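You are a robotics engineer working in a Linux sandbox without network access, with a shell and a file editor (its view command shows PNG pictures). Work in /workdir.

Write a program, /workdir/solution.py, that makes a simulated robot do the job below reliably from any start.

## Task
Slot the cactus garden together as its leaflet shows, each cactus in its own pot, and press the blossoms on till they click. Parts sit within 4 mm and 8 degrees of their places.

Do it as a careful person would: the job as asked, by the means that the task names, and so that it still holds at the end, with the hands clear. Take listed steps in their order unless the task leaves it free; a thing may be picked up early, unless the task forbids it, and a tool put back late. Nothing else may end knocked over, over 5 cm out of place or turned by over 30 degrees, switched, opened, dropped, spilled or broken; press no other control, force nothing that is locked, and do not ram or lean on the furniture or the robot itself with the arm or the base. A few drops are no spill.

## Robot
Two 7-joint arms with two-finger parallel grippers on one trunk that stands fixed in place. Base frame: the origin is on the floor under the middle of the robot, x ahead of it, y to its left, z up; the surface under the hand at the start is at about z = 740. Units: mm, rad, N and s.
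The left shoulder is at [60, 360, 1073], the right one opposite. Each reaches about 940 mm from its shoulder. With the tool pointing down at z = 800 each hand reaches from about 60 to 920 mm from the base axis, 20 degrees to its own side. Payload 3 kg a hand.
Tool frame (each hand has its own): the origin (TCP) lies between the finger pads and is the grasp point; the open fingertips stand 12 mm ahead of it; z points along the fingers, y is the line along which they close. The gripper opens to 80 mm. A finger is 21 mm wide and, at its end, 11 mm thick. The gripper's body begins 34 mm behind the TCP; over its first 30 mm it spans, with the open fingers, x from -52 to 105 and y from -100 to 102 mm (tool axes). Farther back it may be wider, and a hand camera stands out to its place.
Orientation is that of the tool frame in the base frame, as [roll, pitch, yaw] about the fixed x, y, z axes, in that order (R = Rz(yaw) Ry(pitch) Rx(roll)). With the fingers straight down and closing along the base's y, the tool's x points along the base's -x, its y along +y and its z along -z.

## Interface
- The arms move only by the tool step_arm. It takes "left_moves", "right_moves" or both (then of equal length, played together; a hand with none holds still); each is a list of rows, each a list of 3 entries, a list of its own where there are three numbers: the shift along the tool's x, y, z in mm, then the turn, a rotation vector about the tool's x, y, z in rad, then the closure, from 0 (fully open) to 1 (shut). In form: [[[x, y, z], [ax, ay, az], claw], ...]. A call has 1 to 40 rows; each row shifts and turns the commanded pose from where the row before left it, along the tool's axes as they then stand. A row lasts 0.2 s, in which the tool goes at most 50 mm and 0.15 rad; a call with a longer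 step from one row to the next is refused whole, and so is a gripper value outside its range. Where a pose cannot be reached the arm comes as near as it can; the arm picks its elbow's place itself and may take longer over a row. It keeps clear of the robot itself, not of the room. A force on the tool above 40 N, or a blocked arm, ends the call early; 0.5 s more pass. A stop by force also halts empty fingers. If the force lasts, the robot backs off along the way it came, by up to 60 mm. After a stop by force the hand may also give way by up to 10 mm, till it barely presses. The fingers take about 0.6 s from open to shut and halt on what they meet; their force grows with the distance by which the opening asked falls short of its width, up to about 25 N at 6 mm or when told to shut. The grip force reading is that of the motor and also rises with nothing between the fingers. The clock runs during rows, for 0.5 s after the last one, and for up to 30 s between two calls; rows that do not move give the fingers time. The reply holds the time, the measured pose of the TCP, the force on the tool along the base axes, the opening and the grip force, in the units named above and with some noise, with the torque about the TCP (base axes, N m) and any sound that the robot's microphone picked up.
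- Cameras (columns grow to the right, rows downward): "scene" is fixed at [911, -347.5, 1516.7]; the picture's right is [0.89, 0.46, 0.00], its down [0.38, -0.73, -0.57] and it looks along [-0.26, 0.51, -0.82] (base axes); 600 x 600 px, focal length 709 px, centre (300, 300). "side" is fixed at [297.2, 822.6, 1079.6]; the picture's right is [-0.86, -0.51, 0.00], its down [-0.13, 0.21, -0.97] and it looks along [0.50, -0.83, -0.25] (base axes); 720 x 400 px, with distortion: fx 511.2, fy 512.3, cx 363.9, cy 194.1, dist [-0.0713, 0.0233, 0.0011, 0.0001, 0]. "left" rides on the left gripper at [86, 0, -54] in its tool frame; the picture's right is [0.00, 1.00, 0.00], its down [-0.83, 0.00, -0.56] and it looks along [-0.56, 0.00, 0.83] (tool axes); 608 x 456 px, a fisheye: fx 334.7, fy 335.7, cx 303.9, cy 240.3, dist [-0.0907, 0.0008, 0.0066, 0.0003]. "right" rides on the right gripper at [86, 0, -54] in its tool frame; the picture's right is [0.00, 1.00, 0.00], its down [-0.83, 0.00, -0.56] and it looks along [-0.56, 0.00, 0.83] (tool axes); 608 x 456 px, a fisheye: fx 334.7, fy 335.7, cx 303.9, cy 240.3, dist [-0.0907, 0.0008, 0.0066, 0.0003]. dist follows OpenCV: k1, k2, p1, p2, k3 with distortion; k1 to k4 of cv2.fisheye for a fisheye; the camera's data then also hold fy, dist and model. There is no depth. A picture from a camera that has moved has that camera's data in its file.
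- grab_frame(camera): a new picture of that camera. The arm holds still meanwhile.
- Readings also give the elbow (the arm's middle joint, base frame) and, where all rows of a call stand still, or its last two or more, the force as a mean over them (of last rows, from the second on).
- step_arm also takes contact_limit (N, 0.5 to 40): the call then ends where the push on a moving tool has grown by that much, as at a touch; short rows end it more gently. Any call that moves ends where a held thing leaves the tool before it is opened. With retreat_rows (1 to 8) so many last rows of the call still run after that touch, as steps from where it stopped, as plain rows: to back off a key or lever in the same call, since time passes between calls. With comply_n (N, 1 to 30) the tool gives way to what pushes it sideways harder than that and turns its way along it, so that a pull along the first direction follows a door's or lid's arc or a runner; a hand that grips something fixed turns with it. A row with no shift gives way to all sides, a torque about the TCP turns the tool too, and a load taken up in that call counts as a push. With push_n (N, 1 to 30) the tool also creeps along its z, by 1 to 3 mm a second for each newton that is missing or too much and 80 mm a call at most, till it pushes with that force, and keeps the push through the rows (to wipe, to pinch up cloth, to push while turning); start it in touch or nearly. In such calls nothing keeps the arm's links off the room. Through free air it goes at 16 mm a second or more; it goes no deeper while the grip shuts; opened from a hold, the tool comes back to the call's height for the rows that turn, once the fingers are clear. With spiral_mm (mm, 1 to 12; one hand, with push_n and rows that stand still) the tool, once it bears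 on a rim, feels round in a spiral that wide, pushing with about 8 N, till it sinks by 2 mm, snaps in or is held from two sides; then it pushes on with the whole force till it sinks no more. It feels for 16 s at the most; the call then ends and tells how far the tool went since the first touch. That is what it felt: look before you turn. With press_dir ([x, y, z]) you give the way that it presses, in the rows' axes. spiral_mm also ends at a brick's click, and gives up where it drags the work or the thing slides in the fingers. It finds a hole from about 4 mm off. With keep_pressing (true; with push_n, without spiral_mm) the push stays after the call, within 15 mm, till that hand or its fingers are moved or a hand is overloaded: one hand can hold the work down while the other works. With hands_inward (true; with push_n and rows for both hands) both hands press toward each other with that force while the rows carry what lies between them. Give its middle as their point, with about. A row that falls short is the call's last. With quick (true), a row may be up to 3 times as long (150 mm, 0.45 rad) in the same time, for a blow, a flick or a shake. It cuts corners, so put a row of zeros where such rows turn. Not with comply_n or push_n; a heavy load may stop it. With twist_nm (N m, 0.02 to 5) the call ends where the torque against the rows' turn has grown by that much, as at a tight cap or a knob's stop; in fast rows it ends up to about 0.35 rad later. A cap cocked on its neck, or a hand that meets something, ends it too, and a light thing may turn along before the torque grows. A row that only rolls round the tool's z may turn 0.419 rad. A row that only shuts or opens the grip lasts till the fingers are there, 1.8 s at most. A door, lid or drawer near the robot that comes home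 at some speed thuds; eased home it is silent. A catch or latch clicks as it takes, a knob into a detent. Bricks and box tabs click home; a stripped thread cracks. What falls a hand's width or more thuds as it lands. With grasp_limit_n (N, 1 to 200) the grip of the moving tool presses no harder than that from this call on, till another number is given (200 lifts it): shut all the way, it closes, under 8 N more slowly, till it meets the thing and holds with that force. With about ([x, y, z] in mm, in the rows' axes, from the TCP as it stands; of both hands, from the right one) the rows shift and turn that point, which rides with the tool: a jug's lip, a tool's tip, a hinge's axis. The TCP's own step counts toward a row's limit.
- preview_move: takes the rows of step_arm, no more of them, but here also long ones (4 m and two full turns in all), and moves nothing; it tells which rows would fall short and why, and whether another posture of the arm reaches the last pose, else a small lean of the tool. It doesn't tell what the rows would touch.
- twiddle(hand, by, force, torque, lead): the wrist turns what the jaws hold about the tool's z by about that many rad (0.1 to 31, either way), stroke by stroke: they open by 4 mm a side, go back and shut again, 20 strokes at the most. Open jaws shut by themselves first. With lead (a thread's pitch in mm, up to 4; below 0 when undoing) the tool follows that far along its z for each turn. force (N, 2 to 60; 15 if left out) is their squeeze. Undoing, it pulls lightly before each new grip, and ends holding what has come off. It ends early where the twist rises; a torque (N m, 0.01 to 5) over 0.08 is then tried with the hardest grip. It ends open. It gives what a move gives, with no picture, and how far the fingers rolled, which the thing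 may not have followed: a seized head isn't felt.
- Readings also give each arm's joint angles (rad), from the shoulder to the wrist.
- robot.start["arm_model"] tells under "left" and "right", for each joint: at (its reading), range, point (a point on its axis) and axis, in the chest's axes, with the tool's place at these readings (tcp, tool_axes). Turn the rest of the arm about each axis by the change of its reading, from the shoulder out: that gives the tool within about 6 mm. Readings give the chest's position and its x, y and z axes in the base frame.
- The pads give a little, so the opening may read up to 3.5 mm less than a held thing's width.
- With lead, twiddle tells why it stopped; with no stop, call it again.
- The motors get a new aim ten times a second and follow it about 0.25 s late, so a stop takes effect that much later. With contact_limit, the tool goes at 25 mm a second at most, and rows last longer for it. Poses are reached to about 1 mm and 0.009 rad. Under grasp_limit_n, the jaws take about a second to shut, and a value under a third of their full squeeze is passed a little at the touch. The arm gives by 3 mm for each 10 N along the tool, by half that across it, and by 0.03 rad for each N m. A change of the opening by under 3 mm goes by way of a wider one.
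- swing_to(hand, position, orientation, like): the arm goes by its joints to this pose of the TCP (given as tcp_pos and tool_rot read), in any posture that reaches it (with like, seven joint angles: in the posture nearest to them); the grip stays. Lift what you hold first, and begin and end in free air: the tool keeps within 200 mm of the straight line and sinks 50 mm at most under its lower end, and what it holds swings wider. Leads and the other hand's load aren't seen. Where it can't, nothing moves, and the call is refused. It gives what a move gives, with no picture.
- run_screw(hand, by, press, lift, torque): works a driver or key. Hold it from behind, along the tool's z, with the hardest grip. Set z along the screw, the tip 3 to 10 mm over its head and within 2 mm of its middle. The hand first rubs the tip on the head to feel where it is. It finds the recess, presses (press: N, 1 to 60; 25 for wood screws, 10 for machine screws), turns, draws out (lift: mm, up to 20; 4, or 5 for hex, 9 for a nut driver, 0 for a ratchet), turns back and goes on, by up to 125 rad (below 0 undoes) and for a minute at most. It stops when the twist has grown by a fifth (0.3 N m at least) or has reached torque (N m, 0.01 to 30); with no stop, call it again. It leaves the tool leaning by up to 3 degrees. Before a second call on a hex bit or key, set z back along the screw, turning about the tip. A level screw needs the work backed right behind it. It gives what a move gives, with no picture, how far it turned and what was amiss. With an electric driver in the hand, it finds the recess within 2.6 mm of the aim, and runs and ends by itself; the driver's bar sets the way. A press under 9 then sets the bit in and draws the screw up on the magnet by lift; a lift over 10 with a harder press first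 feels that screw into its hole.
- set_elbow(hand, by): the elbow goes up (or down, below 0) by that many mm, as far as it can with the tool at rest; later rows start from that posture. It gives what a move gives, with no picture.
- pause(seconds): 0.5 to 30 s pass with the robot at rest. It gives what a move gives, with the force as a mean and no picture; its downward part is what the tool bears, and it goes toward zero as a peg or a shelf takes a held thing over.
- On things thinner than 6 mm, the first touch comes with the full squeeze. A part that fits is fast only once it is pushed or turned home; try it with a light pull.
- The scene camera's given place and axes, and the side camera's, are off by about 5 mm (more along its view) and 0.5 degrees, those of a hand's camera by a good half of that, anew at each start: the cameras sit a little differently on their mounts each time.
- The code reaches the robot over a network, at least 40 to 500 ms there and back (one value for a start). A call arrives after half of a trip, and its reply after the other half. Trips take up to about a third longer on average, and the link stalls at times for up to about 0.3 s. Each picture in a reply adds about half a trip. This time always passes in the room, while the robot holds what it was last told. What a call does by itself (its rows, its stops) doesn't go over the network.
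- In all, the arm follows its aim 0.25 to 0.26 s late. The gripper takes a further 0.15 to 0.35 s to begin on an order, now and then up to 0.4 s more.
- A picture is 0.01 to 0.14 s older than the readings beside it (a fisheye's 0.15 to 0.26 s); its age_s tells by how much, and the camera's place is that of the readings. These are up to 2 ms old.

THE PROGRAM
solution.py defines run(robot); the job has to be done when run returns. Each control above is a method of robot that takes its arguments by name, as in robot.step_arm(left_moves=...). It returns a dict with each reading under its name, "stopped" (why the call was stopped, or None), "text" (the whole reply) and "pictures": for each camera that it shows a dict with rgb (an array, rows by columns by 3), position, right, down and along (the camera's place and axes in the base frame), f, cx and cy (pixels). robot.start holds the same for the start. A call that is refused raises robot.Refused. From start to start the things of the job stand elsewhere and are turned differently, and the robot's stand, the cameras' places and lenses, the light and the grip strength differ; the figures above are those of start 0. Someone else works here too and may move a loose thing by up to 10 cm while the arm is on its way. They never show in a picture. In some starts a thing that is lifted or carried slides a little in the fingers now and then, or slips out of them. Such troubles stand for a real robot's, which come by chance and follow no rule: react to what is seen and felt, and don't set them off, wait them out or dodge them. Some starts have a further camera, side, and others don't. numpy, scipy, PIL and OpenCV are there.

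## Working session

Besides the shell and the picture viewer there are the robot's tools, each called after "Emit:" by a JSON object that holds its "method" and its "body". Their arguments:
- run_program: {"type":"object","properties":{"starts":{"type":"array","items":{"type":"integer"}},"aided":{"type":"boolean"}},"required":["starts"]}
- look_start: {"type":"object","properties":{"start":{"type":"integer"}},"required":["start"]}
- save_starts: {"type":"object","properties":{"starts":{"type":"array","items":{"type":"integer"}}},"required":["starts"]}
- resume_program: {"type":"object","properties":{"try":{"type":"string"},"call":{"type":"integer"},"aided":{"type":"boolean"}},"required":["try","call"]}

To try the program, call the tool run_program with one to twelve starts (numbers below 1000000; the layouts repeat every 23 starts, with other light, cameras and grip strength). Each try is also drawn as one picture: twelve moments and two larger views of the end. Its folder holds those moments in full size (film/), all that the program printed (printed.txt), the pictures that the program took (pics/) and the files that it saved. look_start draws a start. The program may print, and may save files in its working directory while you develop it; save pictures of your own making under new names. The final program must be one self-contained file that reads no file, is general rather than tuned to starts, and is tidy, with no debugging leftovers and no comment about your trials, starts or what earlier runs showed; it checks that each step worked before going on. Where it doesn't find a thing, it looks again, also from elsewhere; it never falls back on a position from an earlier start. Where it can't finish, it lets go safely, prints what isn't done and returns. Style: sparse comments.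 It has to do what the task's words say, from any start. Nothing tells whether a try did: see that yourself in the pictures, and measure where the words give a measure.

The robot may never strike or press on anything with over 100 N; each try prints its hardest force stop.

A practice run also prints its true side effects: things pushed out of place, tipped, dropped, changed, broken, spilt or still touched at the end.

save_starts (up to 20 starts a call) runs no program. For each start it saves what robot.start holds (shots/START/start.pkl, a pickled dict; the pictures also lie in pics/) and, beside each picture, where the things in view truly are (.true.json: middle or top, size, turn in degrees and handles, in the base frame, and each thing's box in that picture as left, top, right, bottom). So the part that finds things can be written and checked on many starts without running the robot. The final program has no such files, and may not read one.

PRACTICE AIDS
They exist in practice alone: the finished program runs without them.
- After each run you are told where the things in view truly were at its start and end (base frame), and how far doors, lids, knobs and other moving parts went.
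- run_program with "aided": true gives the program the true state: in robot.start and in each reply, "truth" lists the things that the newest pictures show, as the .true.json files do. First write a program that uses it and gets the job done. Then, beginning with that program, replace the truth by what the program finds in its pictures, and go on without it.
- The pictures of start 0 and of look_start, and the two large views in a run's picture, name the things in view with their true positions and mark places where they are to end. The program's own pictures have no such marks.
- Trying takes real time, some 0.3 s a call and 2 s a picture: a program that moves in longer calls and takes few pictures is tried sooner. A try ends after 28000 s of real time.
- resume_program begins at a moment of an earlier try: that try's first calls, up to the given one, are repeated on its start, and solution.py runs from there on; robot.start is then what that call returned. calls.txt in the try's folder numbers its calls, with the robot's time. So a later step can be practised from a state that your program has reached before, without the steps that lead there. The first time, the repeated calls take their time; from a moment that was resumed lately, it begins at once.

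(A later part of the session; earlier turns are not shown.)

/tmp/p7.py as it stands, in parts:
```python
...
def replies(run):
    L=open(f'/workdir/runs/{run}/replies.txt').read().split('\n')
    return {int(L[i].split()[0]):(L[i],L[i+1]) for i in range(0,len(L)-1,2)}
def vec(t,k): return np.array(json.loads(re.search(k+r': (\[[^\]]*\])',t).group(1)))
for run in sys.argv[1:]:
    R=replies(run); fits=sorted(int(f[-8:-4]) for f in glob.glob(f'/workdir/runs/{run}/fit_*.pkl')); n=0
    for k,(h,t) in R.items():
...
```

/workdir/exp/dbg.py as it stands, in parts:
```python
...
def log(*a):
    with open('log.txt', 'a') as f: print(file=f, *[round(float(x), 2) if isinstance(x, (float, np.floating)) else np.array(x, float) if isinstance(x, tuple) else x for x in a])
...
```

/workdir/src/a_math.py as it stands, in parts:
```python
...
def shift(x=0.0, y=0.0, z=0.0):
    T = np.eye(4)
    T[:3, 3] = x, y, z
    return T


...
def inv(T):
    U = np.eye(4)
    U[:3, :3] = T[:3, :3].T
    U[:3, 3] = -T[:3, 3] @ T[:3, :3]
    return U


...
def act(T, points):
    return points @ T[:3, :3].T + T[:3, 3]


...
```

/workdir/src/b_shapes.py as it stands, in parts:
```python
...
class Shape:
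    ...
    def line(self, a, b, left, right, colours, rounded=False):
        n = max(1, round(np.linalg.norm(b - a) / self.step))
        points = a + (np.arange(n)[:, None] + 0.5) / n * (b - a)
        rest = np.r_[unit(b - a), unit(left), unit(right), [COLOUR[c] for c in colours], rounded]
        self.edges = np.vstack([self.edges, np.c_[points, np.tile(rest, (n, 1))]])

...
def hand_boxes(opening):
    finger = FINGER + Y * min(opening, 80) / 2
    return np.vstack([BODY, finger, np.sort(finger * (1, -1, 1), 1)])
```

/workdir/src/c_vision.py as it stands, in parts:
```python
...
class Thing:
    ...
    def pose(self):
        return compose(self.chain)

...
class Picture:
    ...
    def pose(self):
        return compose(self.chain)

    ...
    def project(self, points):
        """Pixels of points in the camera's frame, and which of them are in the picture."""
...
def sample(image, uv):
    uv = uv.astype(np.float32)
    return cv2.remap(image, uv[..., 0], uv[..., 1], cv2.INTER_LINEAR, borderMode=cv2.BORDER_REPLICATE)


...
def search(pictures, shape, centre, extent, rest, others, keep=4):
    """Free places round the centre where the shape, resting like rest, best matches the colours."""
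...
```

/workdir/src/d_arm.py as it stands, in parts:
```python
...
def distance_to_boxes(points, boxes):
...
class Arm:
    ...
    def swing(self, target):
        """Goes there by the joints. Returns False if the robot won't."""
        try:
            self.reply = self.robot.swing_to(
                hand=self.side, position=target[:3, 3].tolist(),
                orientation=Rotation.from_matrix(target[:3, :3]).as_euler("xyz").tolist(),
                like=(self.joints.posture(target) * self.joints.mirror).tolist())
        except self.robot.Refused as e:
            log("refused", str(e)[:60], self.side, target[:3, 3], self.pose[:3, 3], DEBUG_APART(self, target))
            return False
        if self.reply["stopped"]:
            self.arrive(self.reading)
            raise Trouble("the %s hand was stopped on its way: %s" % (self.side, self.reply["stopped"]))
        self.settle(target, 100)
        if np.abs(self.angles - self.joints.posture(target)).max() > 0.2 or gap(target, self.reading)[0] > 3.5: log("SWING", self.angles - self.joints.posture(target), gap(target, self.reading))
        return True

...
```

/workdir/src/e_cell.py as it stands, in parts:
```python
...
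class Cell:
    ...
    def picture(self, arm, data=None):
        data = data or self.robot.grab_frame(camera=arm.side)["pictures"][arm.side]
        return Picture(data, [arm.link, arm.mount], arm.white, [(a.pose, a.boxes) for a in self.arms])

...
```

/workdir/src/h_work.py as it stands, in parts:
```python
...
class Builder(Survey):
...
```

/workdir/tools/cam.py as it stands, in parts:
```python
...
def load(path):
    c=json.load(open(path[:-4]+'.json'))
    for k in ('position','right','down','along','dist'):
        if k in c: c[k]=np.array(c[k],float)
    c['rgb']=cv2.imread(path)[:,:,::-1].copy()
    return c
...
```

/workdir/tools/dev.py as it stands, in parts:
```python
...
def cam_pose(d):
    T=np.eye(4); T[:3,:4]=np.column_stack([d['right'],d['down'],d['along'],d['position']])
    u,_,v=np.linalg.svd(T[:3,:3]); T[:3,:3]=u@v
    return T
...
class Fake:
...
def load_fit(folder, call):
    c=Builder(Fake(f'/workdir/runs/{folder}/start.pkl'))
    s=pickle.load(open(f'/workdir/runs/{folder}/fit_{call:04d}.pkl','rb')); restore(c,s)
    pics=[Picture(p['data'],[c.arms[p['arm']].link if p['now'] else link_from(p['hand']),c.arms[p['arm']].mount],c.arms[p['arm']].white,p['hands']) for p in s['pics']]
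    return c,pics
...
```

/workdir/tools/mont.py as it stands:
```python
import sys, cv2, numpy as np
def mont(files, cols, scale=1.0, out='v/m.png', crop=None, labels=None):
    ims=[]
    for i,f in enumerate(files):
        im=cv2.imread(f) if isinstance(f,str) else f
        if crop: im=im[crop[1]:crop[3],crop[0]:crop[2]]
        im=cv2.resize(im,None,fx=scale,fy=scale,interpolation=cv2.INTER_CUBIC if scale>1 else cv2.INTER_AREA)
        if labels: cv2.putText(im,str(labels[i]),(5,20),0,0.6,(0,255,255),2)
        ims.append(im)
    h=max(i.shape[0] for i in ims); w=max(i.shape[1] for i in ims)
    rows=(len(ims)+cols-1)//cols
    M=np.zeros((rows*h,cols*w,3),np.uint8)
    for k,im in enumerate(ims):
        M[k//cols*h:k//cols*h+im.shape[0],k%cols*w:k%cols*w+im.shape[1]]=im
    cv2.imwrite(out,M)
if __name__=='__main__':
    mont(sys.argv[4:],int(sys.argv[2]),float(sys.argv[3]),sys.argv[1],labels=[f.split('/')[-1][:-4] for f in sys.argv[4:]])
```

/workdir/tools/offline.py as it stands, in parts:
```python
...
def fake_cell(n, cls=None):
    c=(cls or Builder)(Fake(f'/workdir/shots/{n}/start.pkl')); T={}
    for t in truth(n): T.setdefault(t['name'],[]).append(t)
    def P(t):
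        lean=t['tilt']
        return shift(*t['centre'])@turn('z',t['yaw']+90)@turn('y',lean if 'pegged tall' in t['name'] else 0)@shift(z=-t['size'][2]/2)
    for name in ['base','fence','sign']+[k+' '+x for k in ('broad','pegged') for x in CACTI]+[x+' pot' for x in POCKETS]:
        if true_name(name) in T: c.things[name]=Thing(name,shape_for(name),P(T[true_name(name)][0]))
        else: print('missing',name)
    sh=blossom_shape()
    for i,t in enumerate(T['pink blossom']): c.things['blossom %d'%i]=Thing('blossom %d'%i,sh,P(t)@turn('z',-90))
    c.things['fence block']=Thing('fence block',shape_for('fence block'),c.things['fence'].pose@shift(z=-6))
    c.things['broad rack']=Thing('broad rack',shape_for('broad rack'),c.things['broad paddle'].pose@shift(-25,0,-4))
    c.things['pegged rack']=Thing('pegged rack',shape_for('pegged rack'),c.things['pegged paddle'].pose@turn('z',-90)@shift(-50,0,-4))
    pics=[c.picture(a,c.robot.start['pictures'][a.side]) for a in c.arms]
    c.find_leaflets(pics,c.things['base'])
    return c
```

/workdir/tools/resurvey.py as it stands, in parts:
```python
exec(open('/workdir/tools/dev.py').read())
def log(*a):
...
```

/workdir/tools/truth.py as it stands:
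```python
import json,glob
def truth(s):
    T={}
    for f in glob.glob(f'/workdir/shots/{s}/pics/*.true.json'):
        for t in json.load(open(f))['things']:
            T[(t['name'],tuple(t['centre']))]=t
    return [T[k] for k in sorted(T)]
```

Emit:
{"method": "run_program", "body": {"starts": [1,2,5,10,16,19], "aided": true}}

```text
start 1: the program ran to its end; ended at 116 s after 56 calls; force stops 0; side effects: cg pot orange is still touched; picture: runs/020_start1/film.png
truly, at the start (base frame, mm): garden base middle [705.0, 35.0, 748.0], turned -90.0 degrees; picket fence middle [598.0, 62.0, 780.0], turned -84.0 degrees; yellow sign middle [629.0, 265.0, 768.0], turned -94.0 degrees; blue pot middle [805.0, -41.0, 756.0], turned -88.0 degrees; broad round cactus half middle [679.0, 262.0, 789.0], turned -94.0 degrees; pegged round cactus half middle [702.0, -157.0, 793.0], turned 5.0 degrees; orange pot middle [808.0, 134.0, 756.0], turned -97.0 degrees; broad tall cactus half middle [809.0, 253.0, 801.0], turned -94.0 degrees; pegged tall cactus half middle [710.0, -238.0, 806.0], turned 5.0 degrees; cream pot middle [812.0, 35.0, 756.0], turned -90.0 degrees; broad paddle cactus half middle [744.0, 257.0, 793.0], turned -94.0 degrees; pegged paddle cactus half middle [706.0, -198.0, 796.0], turned 5.0 degrees; pink blossom middle [628.0, -165.0, 769.0], turned 5.0 degrees; pink blossom middle [635.0, -245.0, 769.0], turned 5.0 degrees; pink blossom middle [595.0, -208.0, 769.0], turned 5.0 degrees; slotted block middle [719.0, 259.0, 751.0], turned -94.0 degrees
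truly, at the end (base frame, mm): garden base middle [705.0, 35.0, 748.0], turned -90.0 degrees; picket fence middle [598.0, 62.0, 780.0], turned -84.0 degrees; yellow sign middle [629.0, 265.0, 768.0], turned -94.0 degrees; blue pot middle [805.0, -41.0, 756.0], turned -88.0 degrees; broad round cactus half middle [679.0, 262.0, 789.0], turned -94.0 degrees; pegged round cactus half middle [702.0, -157.0, 793.0], turned 5.0 degrees; orange pot middle [807.0, 134.0, 826.0], turned -97.0 degrees; broad tall cactus half middle [809.0, 253.0, 801.0], turned -94.0 degrees; pegged tall cactus half middle [710.0, -238.0, 806.0], turned 5.0 degrees; cream pot middle [812.0, 35.0, 756.0], turned -90.0 degrees; broad paddle cactus half middle [744.0, 257.0, 793.0], turned -94.0 degrees; pegged paddle cactus half middle [706.0, -198.0, 796.0], turned 5.0 degrees; pink blossom middle [628.0, -165.0, 769.0], turned 5.0 degrees; pink blossom middle [635.0, -245.0, 769.0], turned 5.0 degrees; pink blossom middle [595.0, -208.0, 769.0], turned 5.0 degrees; cactus garden leaflet middle [943.0, 35.0, 873.0], turned -90.0 degrees
Trying again: the fingers met something at the orange pot
FAILED ValueError('setting an array element with a sequence. The requested array has an inhomogeneous shape after 1 dimensions. The detected shape was (2,) + inhomogeneous part.')
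calls 56 rss 387 cpu 36

start 2: the program ran to its end; ended at 108 s after 52 calls; force stops 0; side effects: cg pot blue is still touched; picture: runs/020_start2/film.png
truly, at the start (base frame, mm): garden base middle [705.0, 2.0, 748.0], turned -90.0 degrees; picket fence middle [601.0, -32.0, 780.0], turned -88.0 degrees; yellow sign middle [608.0, 225.0, 768.0], turned -97.0 degrees; blue pot middle [810.0, -146.0, 756.0], turned -94.0 degrees; broad round cactus half middle [658.0, 219.0, 789.0], turned -97.0 degrees; pegged round cactus half middle [776.0, -210.0, 793.0], turned 1.0 degrees; orange pot middle [808.0, 69.0, 756.0], turned -73.0 degrees; broad tall cactus half middle [787.0, 205.0, 801.0], turned -97.0 degrees; pegged tall cactus half middle [777.0, -292.0, 806.0], turned 1.0 degrees; cream pot middle [803.0, -19.0, 756.0], turned 92.0 degrees; broad paddle cactus half middle [722.0, 212.0, 793.0], turned -97.0 degrees; pegged paddle cactus half middle [777.0, -252.0, 796.0], turned 1.0 degrees; pink blossom middle [701.0, -213.0, 769.0], turned 1.0 degrees; pink blossom middle [702.0, -293.0, 769.0], turned 1.0 degrees; pink blossom middle [665.0, -254.0, 769.0], turned 1.0 degrees; slotted block middle [698.0, 215.0, 751.0], turned -97.0 degrees
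truly, at the end (base frame, mm): garden base middle [705.0, 2.0, 748.0], turned -90.0 degrees; picket fence middle [601.0, -32.0, 780.0], turned -88.0 degrees; yellow sign middle [608.0, 225.0, 768.0], turned -97.0 degrees; blue pot middle [809.0, -146.0, 806.0], turned -94.0 degrees; broad round cactus half middle [658.0, 219.0, 789.0], turned -97.0 degrees; pegged round cactus half middle [776.0, -210.0, 793.0], turned 1.0 degrees; orange pot middle [808.0, 69.0, 756.0], turned -73.0 degrees; broad tall cactus half middle [787.0, 205.0, 801.0], turned -97.0 degrees; pegged tall cactus half middle [777.0, -292.0, 806.0], turned 1.0 degrees; cream pot middle [803.0, -19.0, 756.0], turned 92.0 degrees; broad paddle cactus half middle [722.0, 212.0, 793.0], turned -97.0 degrees; pegged paddle cactus half middle [777.0, -252.0, 796.0], turned 1.0 degrees; pink blossom middle [701.0, -213.0, 769.0], turned 1.0 degrees; pink blossom middle [702.0, -293.0, 769.0], turned 1.0 degrees; pink blossom middle [665.0, -254.0, 769.0], turned 1.0 degrees; slotted block middle [727.0, -253.0, 753.0], turned -89.0 degrees
FAILED ValueError('setting an array element with a sequence. The requested array has an inhomogeneous shape after 1 dimensions. The detected shape was (2,) + inhomogeneous part.')
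calls 52 rss 448 cpu 32

start 5: the program ran to its end; ended at 265 s after 146 calls; force stops 0; side effects: cg pot blue is still touched; picture: runs/020_start5/film.png
truly, at the start (base frame, mm): garden base middle [705.0, 35.0, 748.0], turned -90.0 degrees; picket fence middle [604.0, -35.0, 780.0], turned -89.0 degrees; yellow sign middle [597.0, 288.0, 768.0], turned -89.0 degrees; blue pot middle [801.0, -59.0, 756.0], turned -90.0 degrees; broad round cactus half middle [646.0, 289.0, 789.0], turned -89.0 degrees; pegged round cactus half middle [777.0, -144.0, 793.0], turned 6.0 degrees; orange pot middle [888.0, 299.0, 756.0], turned -139.0 degrees; broad tall cactus half middle [776.0, 291.0, 801.0], turned -89.0 degrees; pegged tall cactus half middle [785.0, -225.0, 806.0], turned 6.0 degrees; cream pot middle [812.0, 35.0, 756.0], turned -90.0 degrees; broad paddle cactus half middle [711.0, 290.0, 793.0], turned -89.0 degrees; pegged paddle cactus half middle [781.0, -186.0, 796.0], turned 6.0 degrees; pink blossom middle [702.0, -154.0, 769.0], turned 6.0 degrees; pink blossom middle [710.0, -233.0, 769.0], turned 6.0 degrees; pink blossom middle [669.0, -197.0, 769.0], turned 6.0 degrees; slotted block middle [687.0, 290.0, 751.0], turned -89.0 degrees
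truly, at the end (base frame, mm): garden base middle [705.0, 35.0, 748.0], turned -90.0 degrees; picket fence middle [748.0, 36.0, 780.0], turned -90.0 degrees; yellow sign middle [597.0, 288.0, 768.0], turned -89.0 degrees; blue pot middle [704.0, 123.0, 792.0], turned 90.0 degrees; broad round cactus half middle [646.0, 289.0, 789.0], turned -89.0 degrees; pegged round cactus half middle [776.0, -144.0, 793.0], turned 6.0 degrees; orange pot middle [668.0, 21.0, 772.0], turned 75.0 degrees; broad tall cactus half middle [776.0, 291.0, 801.0], turned -89.0 degrees; pegged tall cactus half middle [785.0, -225.0, 806.0], turned 6.0 degrees; cream pot middle [812.0, 35.0, 756.0], turned -90.0 degrees; broad paddle cactus half middle [711.0, 290.0, 793.0], turned -89.0 degrees; pegged paddle cactus half middle [781.0, -186.0, 796.0], turned 6.0 degrees; pink blossom middle [702.0, -154.0, 769.0], turned 6.0 degrees; pink blossom middle [710.0, -233.0, 769.0], turned 6.0 degrees; pink blossom middle [669.0, -197.0, 769.0], turned 6.0 degrees; slotted block middle [687.0, 290.0, 751.0], turned -89.0 degrees
FAILED ValueError('setting an array element with a sequence. The requested array has an inhomogeneous shape after 1 dimensions. The detected shape was (2,) + inhomogeneous part.')
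calls 146 rss 380 cpu 45

start 10: the program ran to its end; ended at 15 s after 9 calls; force stops 0; side effects: none; picture: runs/020_start10/film.png
truly, at the start (base frame, mm): garden base middle [580.0, -219.0, 748.0], turned -45.0 degrees; picket fence middle [484.0, -264.0, 780.0], turned -46.0 degrees; yellow sign middle [352.0, -132.0, 768.0], turned -36.0 degrees; blue pot middle [844.0, -319.0, 756.0], turned 144.0 degrees; broad round cactus half middle [381.0, -92.0, 789.0], turned -36.0 degrees; pegged round cactus half middle [718.0, -318.0, 793.0], turned 45.0 degrees; orange pot middle [530.0, 103.0, 756.0], turned -126.0 degrees; broad tall cactus half middle [458.0, 14.0, 801.0], turned -36.0 degrees; pegged tall cactus half middle [775.0, -375.0, 806.0], turned 45.0 degrees; cream pot middle [608.0, -115.0, 756.0], turned -44.0 degrees; broad paddle cactus half middle [420.0, -39.0, 793.0], turned -36.0 degrees; pegged paddle cactus half middle [747.0, -347.0, 796.0], turned 45.0 degrees; pink blossom middle [666.0, -372.0, 769.0], turned 45.0 degrees; pink blossom middle [723.0, -428.0, 769.0], turned 45.0 degrees; pink blossom middle [668.0, -426.0, 769.0], turned 45.0 degrees; fence block middle [484.0, -264.0, 748.0], turned -46.0 degrees
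truly, at the end (base frame, mm): garden base middle [580.0, -219.0, 748.0], turned -45.0 degrees; picket fence middle [484.0, -264.0, 780.0], turned -46.0 degrees; yellow sign middle [352.0, -132.0, 768.0], turned -36.0 degrees; blue pot middle [844.0, -319.0, 756.0], turned 144.0 degrees; broad round cactus half middle [381.0, -92.0, 789.0], turned -36.0 degrees; pegged round cactus half middle [718.0, -318.0, 793.0], turned 45.0 degrees; orange pot middle [530.0, 103.0, 756.0], turned -126.0 degrees; broad tall cactus half middle [458.0, 14.0, 801.0], turned -36.0 degrees; pegged tall cactus half middle [775.0, -375.0, 806.0], turned 45.0 degrees; cream pot middle [608.0, -115.0, 756.0], turned -44.0 degrees; broad paddle cactus half middle [420.0, -39.0, 793.0], turned -36.0 degrees; pegged paddle cactus half middle [747.0, -347.0, 796.0], turned 45.0 degrees; pink blossom middle [666.0, -372.0, 769.0], turned 45.0 degrees; pink blossom middle [723.0, -428.0, 769.0], turned 45.0 degrees; pink blossom middle [668.0, -426.0, 769.0], turned 45.0 degrees; slotted block middle [405.0, -59.0, 751.0], turned -36.0 degrees
FAILED ValueError('setting an array element with a sequence. The requested array has an inhomogeneous shape after 1 dimensions. The detected shape was (2,) + inhomogeneous part.')
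calls 9 rss 156 cpu 1

start 16: the program ran to its end; ended at 259 s after 141 calls; force stops 0; side effects: cg pot blue is still touched; picture: runs/020_start16/film.png
truly, at the start (base frame, mm): garden base middle [710.0, 67.0, 748.0], turned -90.0 degrees; picket fence middle [594.0, 52.0, 780.0], turned -93.0 degrees; yellow sign middle [603.0, 278.0, 768.0], turned -91.0 degrees; blue pot middle [805.0, -49.0, 756.0], turned -94.0 degrees; broad round cactus half middle [653.0, 277.0, 789.0], turned -91.0 degrees; pegged round cactus half middle [754.0, -147.0, 793.0], turned 1.0 degrees; orange pot middle [807.0, 134.0, 756.0], turned -86.0 degrees; broad tall cactus half middle [783.0, 274.0, 801.0], turned -91.0 degrees; pegged tall cactus half middle [755.0, -229.0, 806.0], turned 1.0 degrees; cream pot middle [812.0, 35.0, 756.0], turned -90.0 degrees; broad paddle cactus half middle [718.0, 276.0, 793.0], turned -91.0 degrees; pegged paddle cactus half middle [755.0, -189.0, 796.0], turned 1.0 degrees; pink blossom middle [679.0, -151.0, 769.0], turned 1.0 degrees; pink blossom middle [680.0, -231.0, 769.0], turned 1.0 degrees; pink blossom middle [643.0, -191.0, 769.0], turned 1.0 degrees; black roller middle [665.0, -344.0, 761.0], turned -90.0 degrees
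truly, at the end (base frame, mm): garden base middle [710.0, 67.0, 748.0], turned -90.0 degrees; picket fence middle [755.0, 68.0, 780.0], turned -90.0 degrees; yellow sign middle [603.0, 278.0, 768.0], turned -91.0 degrees; blue pot middle [709.0, 151.0, 797.0], turned -89.0 degrees; broad round cactus half middle [653.0, 277.0, 789.0], turned -91.0 degrees; pegged round cactus half middle [754.0, -147.0, 793.0], turned 1.0 degrees; orange pot middle [674.0, 53.0, 772.0], turned 73.0 degrees; broad tall cactus half middle [783.0, 274.0, 801.0], turned -91.0 degrees; pegged tall cactus half middle [755.0, -229.0, 806.0], turned 1.0 degrees; cream pot middle [812.0, 35.0, 756.0], turned -90.0 degrees; broad paddle cactus half middle [718.0, 276.0, 793.0], turned -91.0 degrees; pegged paddle cactus half middle [755.0, -189.0, 796.0], turned 1.0 degrees; pink blossom middle [679.0, -151.0, 769.0], turned 1.0 degrees; pink blossom middle [680.0, -231.0, 769.0], turned 1.0 degrees; pink blossom middle [643.0, -191.0, 769.0], turned 1.0 degrees; slotted block middle [693.0, 276.0, 751.0], turned -91.0 degrees
FAILED ValueError('setting an array element with a sequence. The requested array has an inhomogeneous shape after 1 dimensions. The detected shape was (2,) + inhomogeneous part.')
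calls 141 rss 383 cpu 46

start 19: the program ran to its end; ended at 157 s after 87 calls; force stops 0; side effects: none; picture: runs/020_start19/film.png
truly, at the start (base frame, mm): garden base middle [703.0, 61.0, 748.0], turned -92.0 degrees; picket fence middle [608.0, 85.0, 780.0], turned -90.0 degrees; yellow sign middle [610.0, 287.0, 768.0], turned -97.0 degrees; blue pot middle [830.0, -179.0, 756.0], turned -160.0 degrees; broad round cactus half middle [660.0, 281.0, 789.0], turned -97.0 degrees; pegged round cactus half middle [715.0, -128.0, 793.0], turned -2.0 degrees; orange pot middle [807.0, 179.0, 756.0], turned -86.0 degrees; broad tall cactus half middle [789.0, 266.0, 801.0], turned -97.0 degrees; pegged tall cactus half middle [711.0, -209.0, 806.0], turned -2.0 degrees; cream pot middle [806.0, 46.0, 756.0], turned -79.0 degrees; broad paddle cactus half middle [724.0, 273.0, 793.0], turned -97.0 degrees; pegged paddle cactus half middle [713.0, -170.0, 796.0], turned -2.0 degrees; pink blossom middle [640.0, -127.0, 769.0], turned -2.0 degrees; pink blossom middle [636.0, -207.0, 769.0], turned -2.0 degrees; pink blossom middle [601.0, -165.0, 769.0], turned -2.0 degrees; black roller middle [665.0, -294.0, 761.0], turned -90.0 degrees
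truly, at the end (base frame, mm): garden base middle [703.0, 61.0, 748.0], turned -92.0 degrees; picket fence middle [608.0, 85.0, 780.0], turned -90.0 degrees; yellow sign middle [601.0, 290.0, 768.0], turned -97.0 degrees; blue pot middle [670.0, 132.0, 772.0], turned 178.0 degrees; broad round cactus half middle [650.0, 284.0, 789.0], turned -97.0 degrees; pegged round cactus half middle [715.0, -128.0, 793.0], turned -2.0 degrees; orange pot middle [819.0, 237.0, 765.0], turned -37.0 degrees; broad tall cactus half middle [780.0, 269.0, 801.0], turned -97.0 degrees; pegged tall cactus half middle [711.0, -209.0, 806.0], turned -2.0 degrees; cream pot middle [806.0, 46.0, 756.0], turned -79.0 degrees; broad paddle cactus half middle [715.0, 276.0, 793.0], turned -97.0 degrees; pegged paddle cactus half middle [713.0, -170.0, 796.0], turned -2.0 degrees; pink blossom middle [640.0, -127.0, 769.0], turned -2.0 degrees; pink blossom middle [636.0, -207.0, 769.0], turned -2.0 degrees; pink blossom middle [601.0, -165.0, 769.0], turned -2.0 degrees; fence block middle [608.0, 85.0, 748.0], turned -90.0 degrees
Trying again: the left hand was stopped on its way: stopped (left hand): the held thing left the tool; the commanded pose is now the measured one
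FAILED Lost('the orange pot has slipped out of the hand')
calls 87 rss 384 cpu 37
```

```bash
cd /workdir; sed -i 's/target\[:3, 3\], self.pose\[:3, 3\], DEBUG_APART/target[:3, 3], self.pose[:3, 3], *DEBUG_APART/' src/d_arm.py; cat > tools/lg.sh <<'E'
#!/bin/bash
# condensed log
for r in "$@"; do echo "== $r"; grep -v -E '^(leaflet|base \[|  File|    |Traceback|  agree|$| slip|#.*hover)' /workdir/runs/$r/log.txt | cut -c1-${W:-170}; done
E
chmod +x tools/lg.sh; tools/lg.sh 020_start1 020_start2 020_start19 020_start16; grep -v FIRST runs/020_start19/moves.txt | tail -12
```

```text
== 020_start1
#30 surveyed t=46 cpu=25
blue pot r w53 t9 y0 e4/2 r1,5 s17,25 c19
orange pot l w67 t7 y164 e0/0 r4,12 s29,41 c16 @[-36   0  16]/15
 pick [-0.21  0.51  0.7   0.14  0.41 -0.28] [0.47, 0.6]
 short by [ 0.94 -1.25 11.39] 
TROUBLE the fingers met something at the orange pot
#40 trouble t=93 cpu=32
orange pot l w66 t29 y37 e0/0 r5,12 s32,35 c15 @[-36   0  16]/-15
 pick [ 0.64 -0.52 -0.2  -0.36  0.06  0.46] [0.57, 0.45]
 width 65.2 66.38 [0.2 0.2 0.5]
 in hand 65.2 [-0.89  0.34 -0.26  0.34  1.61 -0.09] [0.49 0.48 0.46 0.19 0.17]
  then l w66 t29 y37 e0/0 r23,11 s35,39 c8 @[-36  14  16]/-15
Refused: it found no way there; nothing moved
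During handling of the above exception, another exception occurred:
ValueError: setting an array element with a sequence. The requested array has an inhomogeneous shape after 1 dimensions. The detected shape was (2,) + inhomogeneous part.
== 020_start2
find pegged tall [0.38, 0.21, 0.2] [ 776.9  -294.22  744.74]
find pegged paddle [0.24, 0.15, 0.15] [ 776.22 -257.03  744.9 ]
find pegged paddle [0.37] [ 776.42 -251.6   744.37]
#36 surveyed t=67 cpu=27
blue pot r w67 t44 y-44 e0/0 r8,9 s31,7 c29 @[-36  68  16]/0
 pick [ 0.4  -0.1  -0.37  0.07  0.14  0.15] [0.49, 0.65]
 width 67.1 67.46 [ 0.3 -0.6  0.1]
 in hand 67.1 [-0.3   0.32  0.18 -0.7  -0.04 -0.18] [0.49 0.49 0.49 0.15 0.11]
  then r w68 t45 y-44 e0/0 r16,9 s35,7 c19 @[-36  68  16]/0
Refused: it found no way there; nothing moved
During handling of the above exception, another exception occurred:
ValueError: setting an array element with a sequence. The requested array has an inhomogeneous shape after 1 dimensions. The detected shape was (2,) + inhomogeneous part.
== 020_start19
find pegged paddle [0.25, 0.15] [ 712.78 -174.88  744.13]
#30 surveyed t=45 cpu=26
blue pot r w48 t8 y170 e0/0 r10,6 s25,26 c22 @[-36  68  16]/89
 pick [ 0.1   0.25 -0.68 -0.3   0.06 -0.01] [0.52, 0.57]
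 width 43.9 48.1 [ 0.6 -0.2  0.3]
 in hand 43.9 [-0.75  1.13  0.23  0.03  1.28 -9.16] [0.65 0.64 0.3  0.22 0.2 ]
  then r w44 t8 y179 e0/0 r11,9 s29,28 c19 @[-36  68  16]/89
 insert [0. 0.] -0.67 True 
 placed [ 1.2   0.    0.12  0.01 -0.03  0.2 ]
orange pot l w58 t0 y178 e0/0 r5,8 s18,54 c15 @[-36 -14  16]/15
 pick [ 0.02  0.5  -0.18  0.22  0.24 -0.1 ] [0.49, 0.67]
 width 51.4 58.85 [-0.8 -0.3  0.4]
 in hand 51.4 [  6.59  -2.07   0.98   2.07  -0.77 -18.24] [0.49 0.49 0.43 0.28 0.26]
  then l w52 t2 y-13 e0/0 r7,10 s22,50 c8 @[-36 -14  16]/-15
TROUBLE the left hand was stopped on its way: stopped (left hand): the held thing left the tool; the commanded pose is now the measured one
#80 trouble t=149 cpu=37
#81 dropped orange pot t=149 cpu=37
<run_path>.Trouble: the left hand was stopped on its way: stopped (left hand): the held thing left the tool; the commanded pose is now the measured one
During handling of the above exception, another exception occurred:
<run_path>.Lost: the orange pot has slipped out of the hand
== 020_start16
find fence block [0.39, 0.32, 0.31, 0.25] [593.72  52.21 739.58]
find pegged paddle [0.37, 0.18] [ 754.28 -189.1   743.85]
#30 surveyed t=46 cpu=23
blue pot r w67 t15 y-157 e0/0 r5,13 s23,36 c28 @[-36  68  16]/-15
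 pick [-0.57  0.55 -0.1  -0.04  0.07 -0.27] [0.4, 0.52]
 width 66.8 67.86 [ 0.8 -0.1  0.7]
 in hand 66.8 [-1.    0.13 -0.52  0.49  0.87 -0.2 ] [0.57 0.56 0.51 0.22 0.2 ]
  then r w67 t14 y-156 e0/0 r30,13 s23,36 c20 @[-36  68  16]/-15
 insert [0. 0.] 0.14 True 
 placed [ 0.25 -1.41  0.29  0.02 -0.07 -0.38]
orange pot l w65 t8 y143 e0/0 r12,8 s31,26 c12 @[-36 -14  16]/-15
 pick [ 0.09 -0.37 -0.31 -0.28 -0.34 -0.26] [0.48, 0.61]
 width 51.7 65.19 [0.  0.7 0.5]
 in hand 51.7 [  6.73  -1.91   2.04   1.14   0.36 -17.28] [0.38 0.34 0.29 0.24 0.22]
  then l w52 t8 y160 e0/0 r20,3 s34,36 c12 @[-36 -14  16]/-15
 insert [0. 0.] 0.82 True 
 placed [ 0.12 -0.31  0.44 -0.01 -0.02 -2.45]
cream pot l w53 t14 y0 e0/0 r3,-3 s19,45 c4
fence l w5 t0 y-89 e0/0 r21,16 s62,33 c1
 pick [ 0.25 -0.11  0.01 -0.01 -0.13 -0.12] [0.59, 0.61]
 width 4.3 5.0 [-0.4 -0.4  0. ]
  then l w5 t0 y-89 e0/0 r30,16 s61,33 c0
 insert [0. 0.] 2.45 True 
 placed [ 0.58 -0.05 -0.05 -0.27 -0.04  0.06]
#122 fence done t=218 cpu=39
blue pot l w53 t15 y179 e13/5 r3,3 s34,53 c18
 pick [ 0.15  1.13 -0.07  0.13 -0.13  0.01] [0.35, 0.61]
 width 51.8 53.0 [ 0.3 -0.5 -0.1]
 in hand 51.8 [ 0.17  0.29 -0.72 -0.1   0.65 -0.5 ] [0.61 0.61 0.61 0.27 0.22]
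  then l w52 t14 y179 e13/5 r30,4 s34,53 c10
Refused: it found no way there; nothing moved
During handling of the above exception, another exception occurred:
ValueError: setting an array element with a sequence. The requested array has an inhomogeneous shape after 1 dimensions. The detected shape was (2,) + inhomogeneous part.
54 blue pot [670.0, 131.0, 774.0] yaw 178.0 tilt 1
61 slotted block [700.0, 276.0, 751.0] yaw -97.0 tilt 0
73 yellow sign [603.0, 289.0, 768.0] yaw -97.0 tilt 0
73 broad round cactus half [652.0, 284.0, 789.0] yaw -97.0 tilt 0
73 broad tall cactus half [779.0, 269.0, 802.0] yaw -97.0 tilt 3
73 broad paddle cactus half [717.0, 276.0, 793.0] yaw -97.0 tilt 0
75 orange pot [800.0, 183.0, 758.0] yaw -102.0 tilt 3
76 orange pot [799.0, 183.0, 785.0] yaw -102.0 tilt 3
77 orange pot [800.0, 183.0, 809.0] yaw -102.0 tilt 3
79 orange pot [818.0, 229.0, 769.0] yaw -95.0 tilt 84
80 orange pot [819.0, 237.0, 765.0] yaw -37.0 tilt 86
82 slotted block [690.0, 279.0, 751.0] yaw -97.0 tilt 0
```

View /workdir/runs/020_start19/film.png

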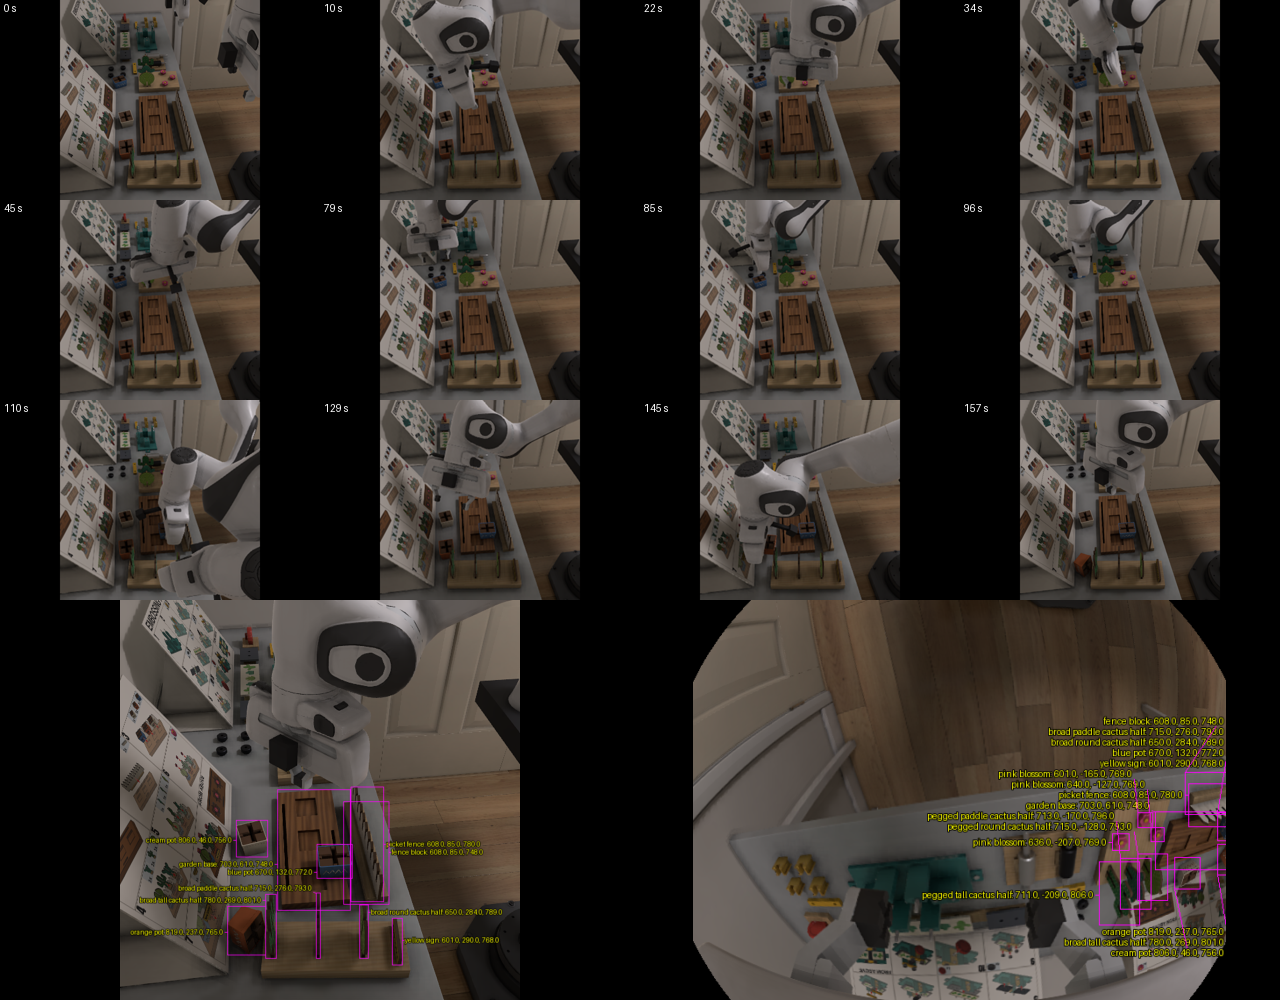

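```bash
cd /workdir; export OMP_NUM_THREADS=1 OPENBLAS_NUM_THREADS=1; python /tmp/p7.py 020_start1; cat > /tmp/q4.py <<'E'
exec(open('/tmp/p7.py').read().split('for run in')[0])
run='020_start19'; R=replies(run)
for k in range(70,80):
    h,t=R[k]; print(k,h[:40],vec(t,'left_tcp_pos') if 'left_tcp_pos' in t else '',vec(t,'left_tool_rot') if 'left_tcp_pos' in t else '',vec(t,'left_force') if 'left_tcp_pos' in t else '', re.search(r'left_gripper_width: [\d.]+',t).group(0) if 'left_tcp_pos' in t else '')
fits=sorted(int(f[-8:-4]) for f in glob.glob(f'/workdir/runs/{run}/fit_*.pkl'))
c,_=load_fit(run,max(f for f in fits if f<73)); t=R[73][1]
T=shift(*vec(t,'left_tcp_pos')); T[:3,:3]=Rotation.from_euler('xyz',vec(t,'left_tool_rot')).as_matrix()
th=c.things['broad tall']; print(th.pose[:3,3])
for dx in (0,-10):
    P=act(inv(T)@shift(dx,3*dx/-10)@th.pose,th.shape.hull); P=P[P[:,2]<-25]
    d=np.array([distance_to_boxes(p[None],hand_boxes(69)) for p in P]); print(dx,[(P[i].round().tolist(),round(d[i],1)) for i in np.argsort(d)[:40:8]])
    print(P.min(0),P.max(0))
E
python /tmp/q4.py
```

```text
020_start1 40 w77 leaflet 1 7.4 at [-39. 105. -35.]; broad paddle 5.3 at [100.  27. -66.]; orange pot 4.0 at [-3. 35. 13.]
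70 70 swing_to  n=0 {'hand': 'left', 'posit [815.5 178.  823.9] [-3.13  0.    2.95] [-0.1 -0.5  1.3] left_gripper_width: 69.1
71 71 grab_frame  n=0 {'camera': 'left'}    
72 72 step_arm L n=4 {} [813.3 179.  798.1] [-3.13 -0.    2.95] [1.9 0.4 1.9] left_gripper_width: 69.1
73 73 step_arm L n=6 {'contact_limit': 6} [815.6 178.7 768.1] [-3.13 -0.01  2.95] [ 1.9 -1.2  1.2] left_gripper_width: 69.1
74 74 step_arm L n=2 {} [815.4 180.8 768.1] [-3.13 -0.01  2.95] [0.7 0.  1. ] left_gripper_width: 69.1
75 75 step_arm L n=1 {} [815.8 180.7 768.2] [-3.13 -0.    2.96] [-0.8 -0.3  0.4] left_gripper_width: 51.4
76 76 step_arm L n=6 {'contact_limit': 10} [815.7 180.2 794.1] [-3.13  0.    2.96] [ 0.  -0.6 -0.8] left_gripper_width: 51.4
77 77 step_arm L n=4 {} [817.1 180.2 818.6] [-3.13  0.    2.96] [0.2 0.  0.3] left_gripper_width: 51.4
78 78 grab_frame  n=0 {'camera': 'left'}    
79 79 swing_to  n=0 {'hand': 'left', 'posit [816.6 178.4 840. ] [-3.13 -0.    2.96] [ 0.7 -0.1 -0.3] left_gripper_width: 41.4
[789.25 265.8  743.25]
0 [([38.0, 43.0, -39.0], np.float64(5.6)), ([38.0, 43.0, -51.0], np.float64(5.7)), ([38.0, 43.0, -62.0], np.float64(5.9)), ([38.0, 45.0, -69.0], np.float64(6.1)), ([38.0, 47.0, -70.0], np.float64(6.3))]
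[ 37.59  42.34 -90.58] [ 48.45 117.77 -25.18]
-10 [([48.0, 44.0, -39.0], np.float64(16.0)), ([48.0, 44.0, -51.0], np.float64(16.1)), ([48.0, 44.0, -62.0], np.float64(16.3)), ([48.0, 48.0, -55.0], np.float64(16.5)), ([49.0, 52.0, -43.0], np.float64(16.6))]
[ 47.98  43.4  -90.52] [ 58.84 118.83 -25.12]
```

```bash
cd /workdir; ls runs/020_start19/film | head -20; python - <<'E'
import cv2,glob,numpy as np
fs=sorted(glob.glob('/workdir/runs/020_start19/film/*.png')); ims=[]
for i,(x,y) in ((2,(230,100)),(7,(40,120)),(8,(140,170)),(9,(150,100)),(10,(60,250)),(11,(130,100))):
    im=cv2.imread(fs[i]); s=im.shape[0]/600
    im=im[int(y*s):int((y+260)*s),int(x*s):int((x+260)*s)]
    ims.append(cv2.resize(np.clip(im*1.8,0,255).astype(np.uint8),(480,480),interpolation=cv2.INTER_CUBIC))
cv2.imwrite('/workdir/v/a.png',np.vstack([np.hstack(ims[:3]),np.hstack(ims[3:])]))
E
```

```text
00_0s.png
01_10s.png
02_22s.png
03_34s.png
04_45s.png
05_79s.png
06_85s.png
07_96s.png
08_110s.png
09_129s.png
10_145s.png
11_157s.png
```

View /workdir/v/a.png

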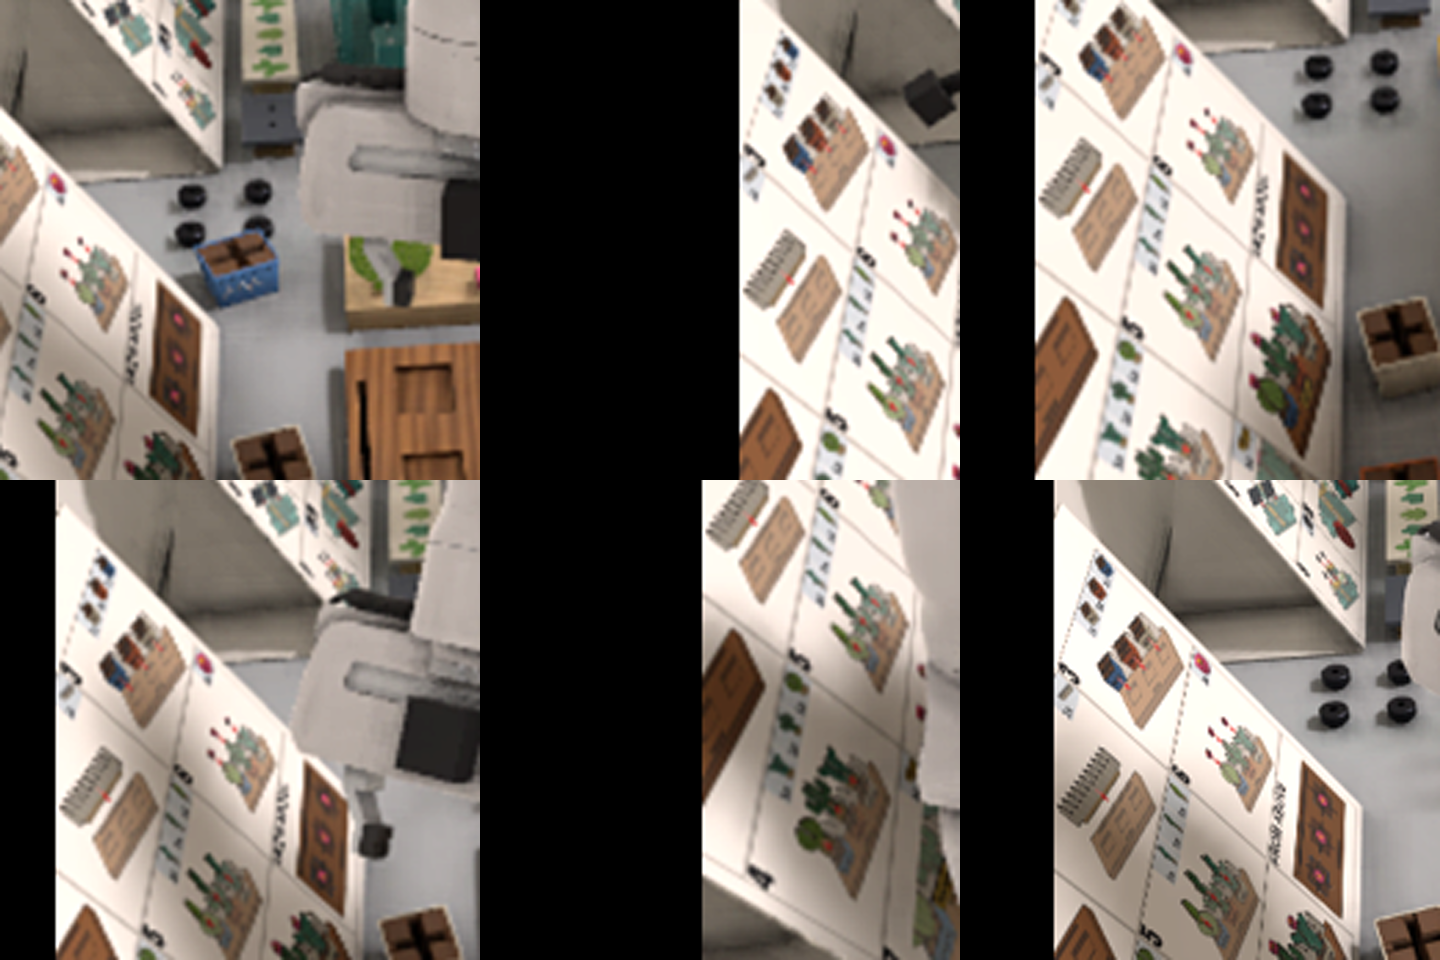

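```bash
cd /workdir; export OMP_NUM_THREADS=1 OPENBLAS_NUM_THREADS=1; python - <<'E'
exec(open('/workdir/tools/dev.py').read())
ims=[]
for n in (0,1,16,19):
    s=pickle.load(open(f'/workdir/shots/{n}/start.pkl','rb')); d=s['pictures']['scene']; T=cam_pose(d)
    xs=np.arange(400,1000,1.0); ys=np.arange(200,700,1.0)
    P=np.stack(np.meshgrid(ys[::-1],xs[::-1]),-1)[...,::-1]; P=np.concatenate([P,np.full(P.shape[:2]+(1,),740.)],-1)
    L=act(inv(T),P); uv=L[...,:2]/L[...,2:]*d['f']+(d['cx'],d['cy'])
    im=np.clip(sample(d['rgb'][:,:,::-1].copy(),uv)*1.6,0,255).astype(np.uint8)
    for x in range(400,1000,100): cv2.putText(im,str(x),(0,999-x),0,0.4,(0,255,255)); cv2.line(im,(30,999-x),(50,999-x),(0,255,255))
    for y in range(200,700,100): cv2.putText(im,str(y),(699-y,12),0,0.4,(0,255,255)); cv2.line(im,(699-y,14),(699-y,40),(0,255,255))
    ims.append(cv2.resize(im,None,fx=0.7,fy=0.7))
cv2.imwrite('/workdir/v/a.png',np.hstack(ims))
E
```

```text
(no output)
```

View /workdir/v/a.png

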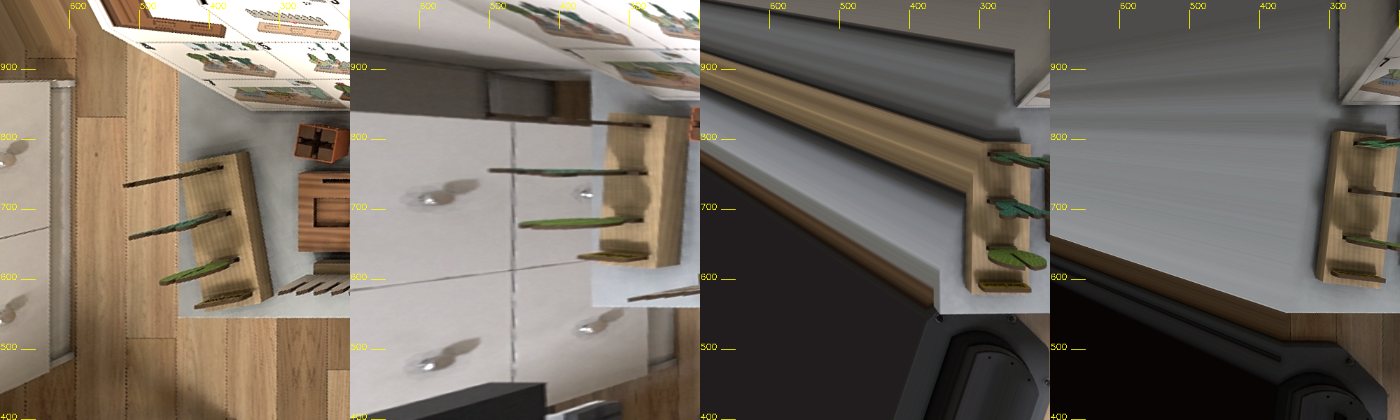

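```bash
cd /workdir; export OMP_NUM_THREADS=1 OPENBLAS_NUM_THREADS=1; python - <<'E'
exec(open('/workdir/tools/dev.py').read())
ims=[]
for n in (0,3,7,12,14,21):
    c=Builder(Fake(f'/workdir/shots/{n}/start.pkl')); a=c.arms[1]; p=c.picture(a,c.robot.start['pictures']['right'])
    xs=np.arange(400,900,2.0); ys=np.arange(-1000,-100,2.0)
    P=np.stack(np.meshgrid(ys[::-1],xs[::-1]),-1)[...,::-1]; P=np.concatenate([P,np.full(P.shape[:2]+(1,),740.)],-1)
    uv,ok=p.project(act(inv(p.pose),P))
    im=np.clip(sample(p.data['rgb'][:,:,::-1].copy(),uv)*1.4,0,255).astype(np.uint8)
    for x in range(500,900,100): cv2.putText(im,str(x),(0,(899-x)//2),0,0.4,(0,255,255))
    for y in range(-900,-100,100): cv2.putText(im,'|'+str(y),((-101-y)//2,12),0,0.35,(0,255,255))
    ims.append(im)
cv2.imwrite('/workdir/v/a.png',np.vstack([np.hstack(ims[:3]),np.hstack(ims[3:])]))
E
```

```text
(no output)
```

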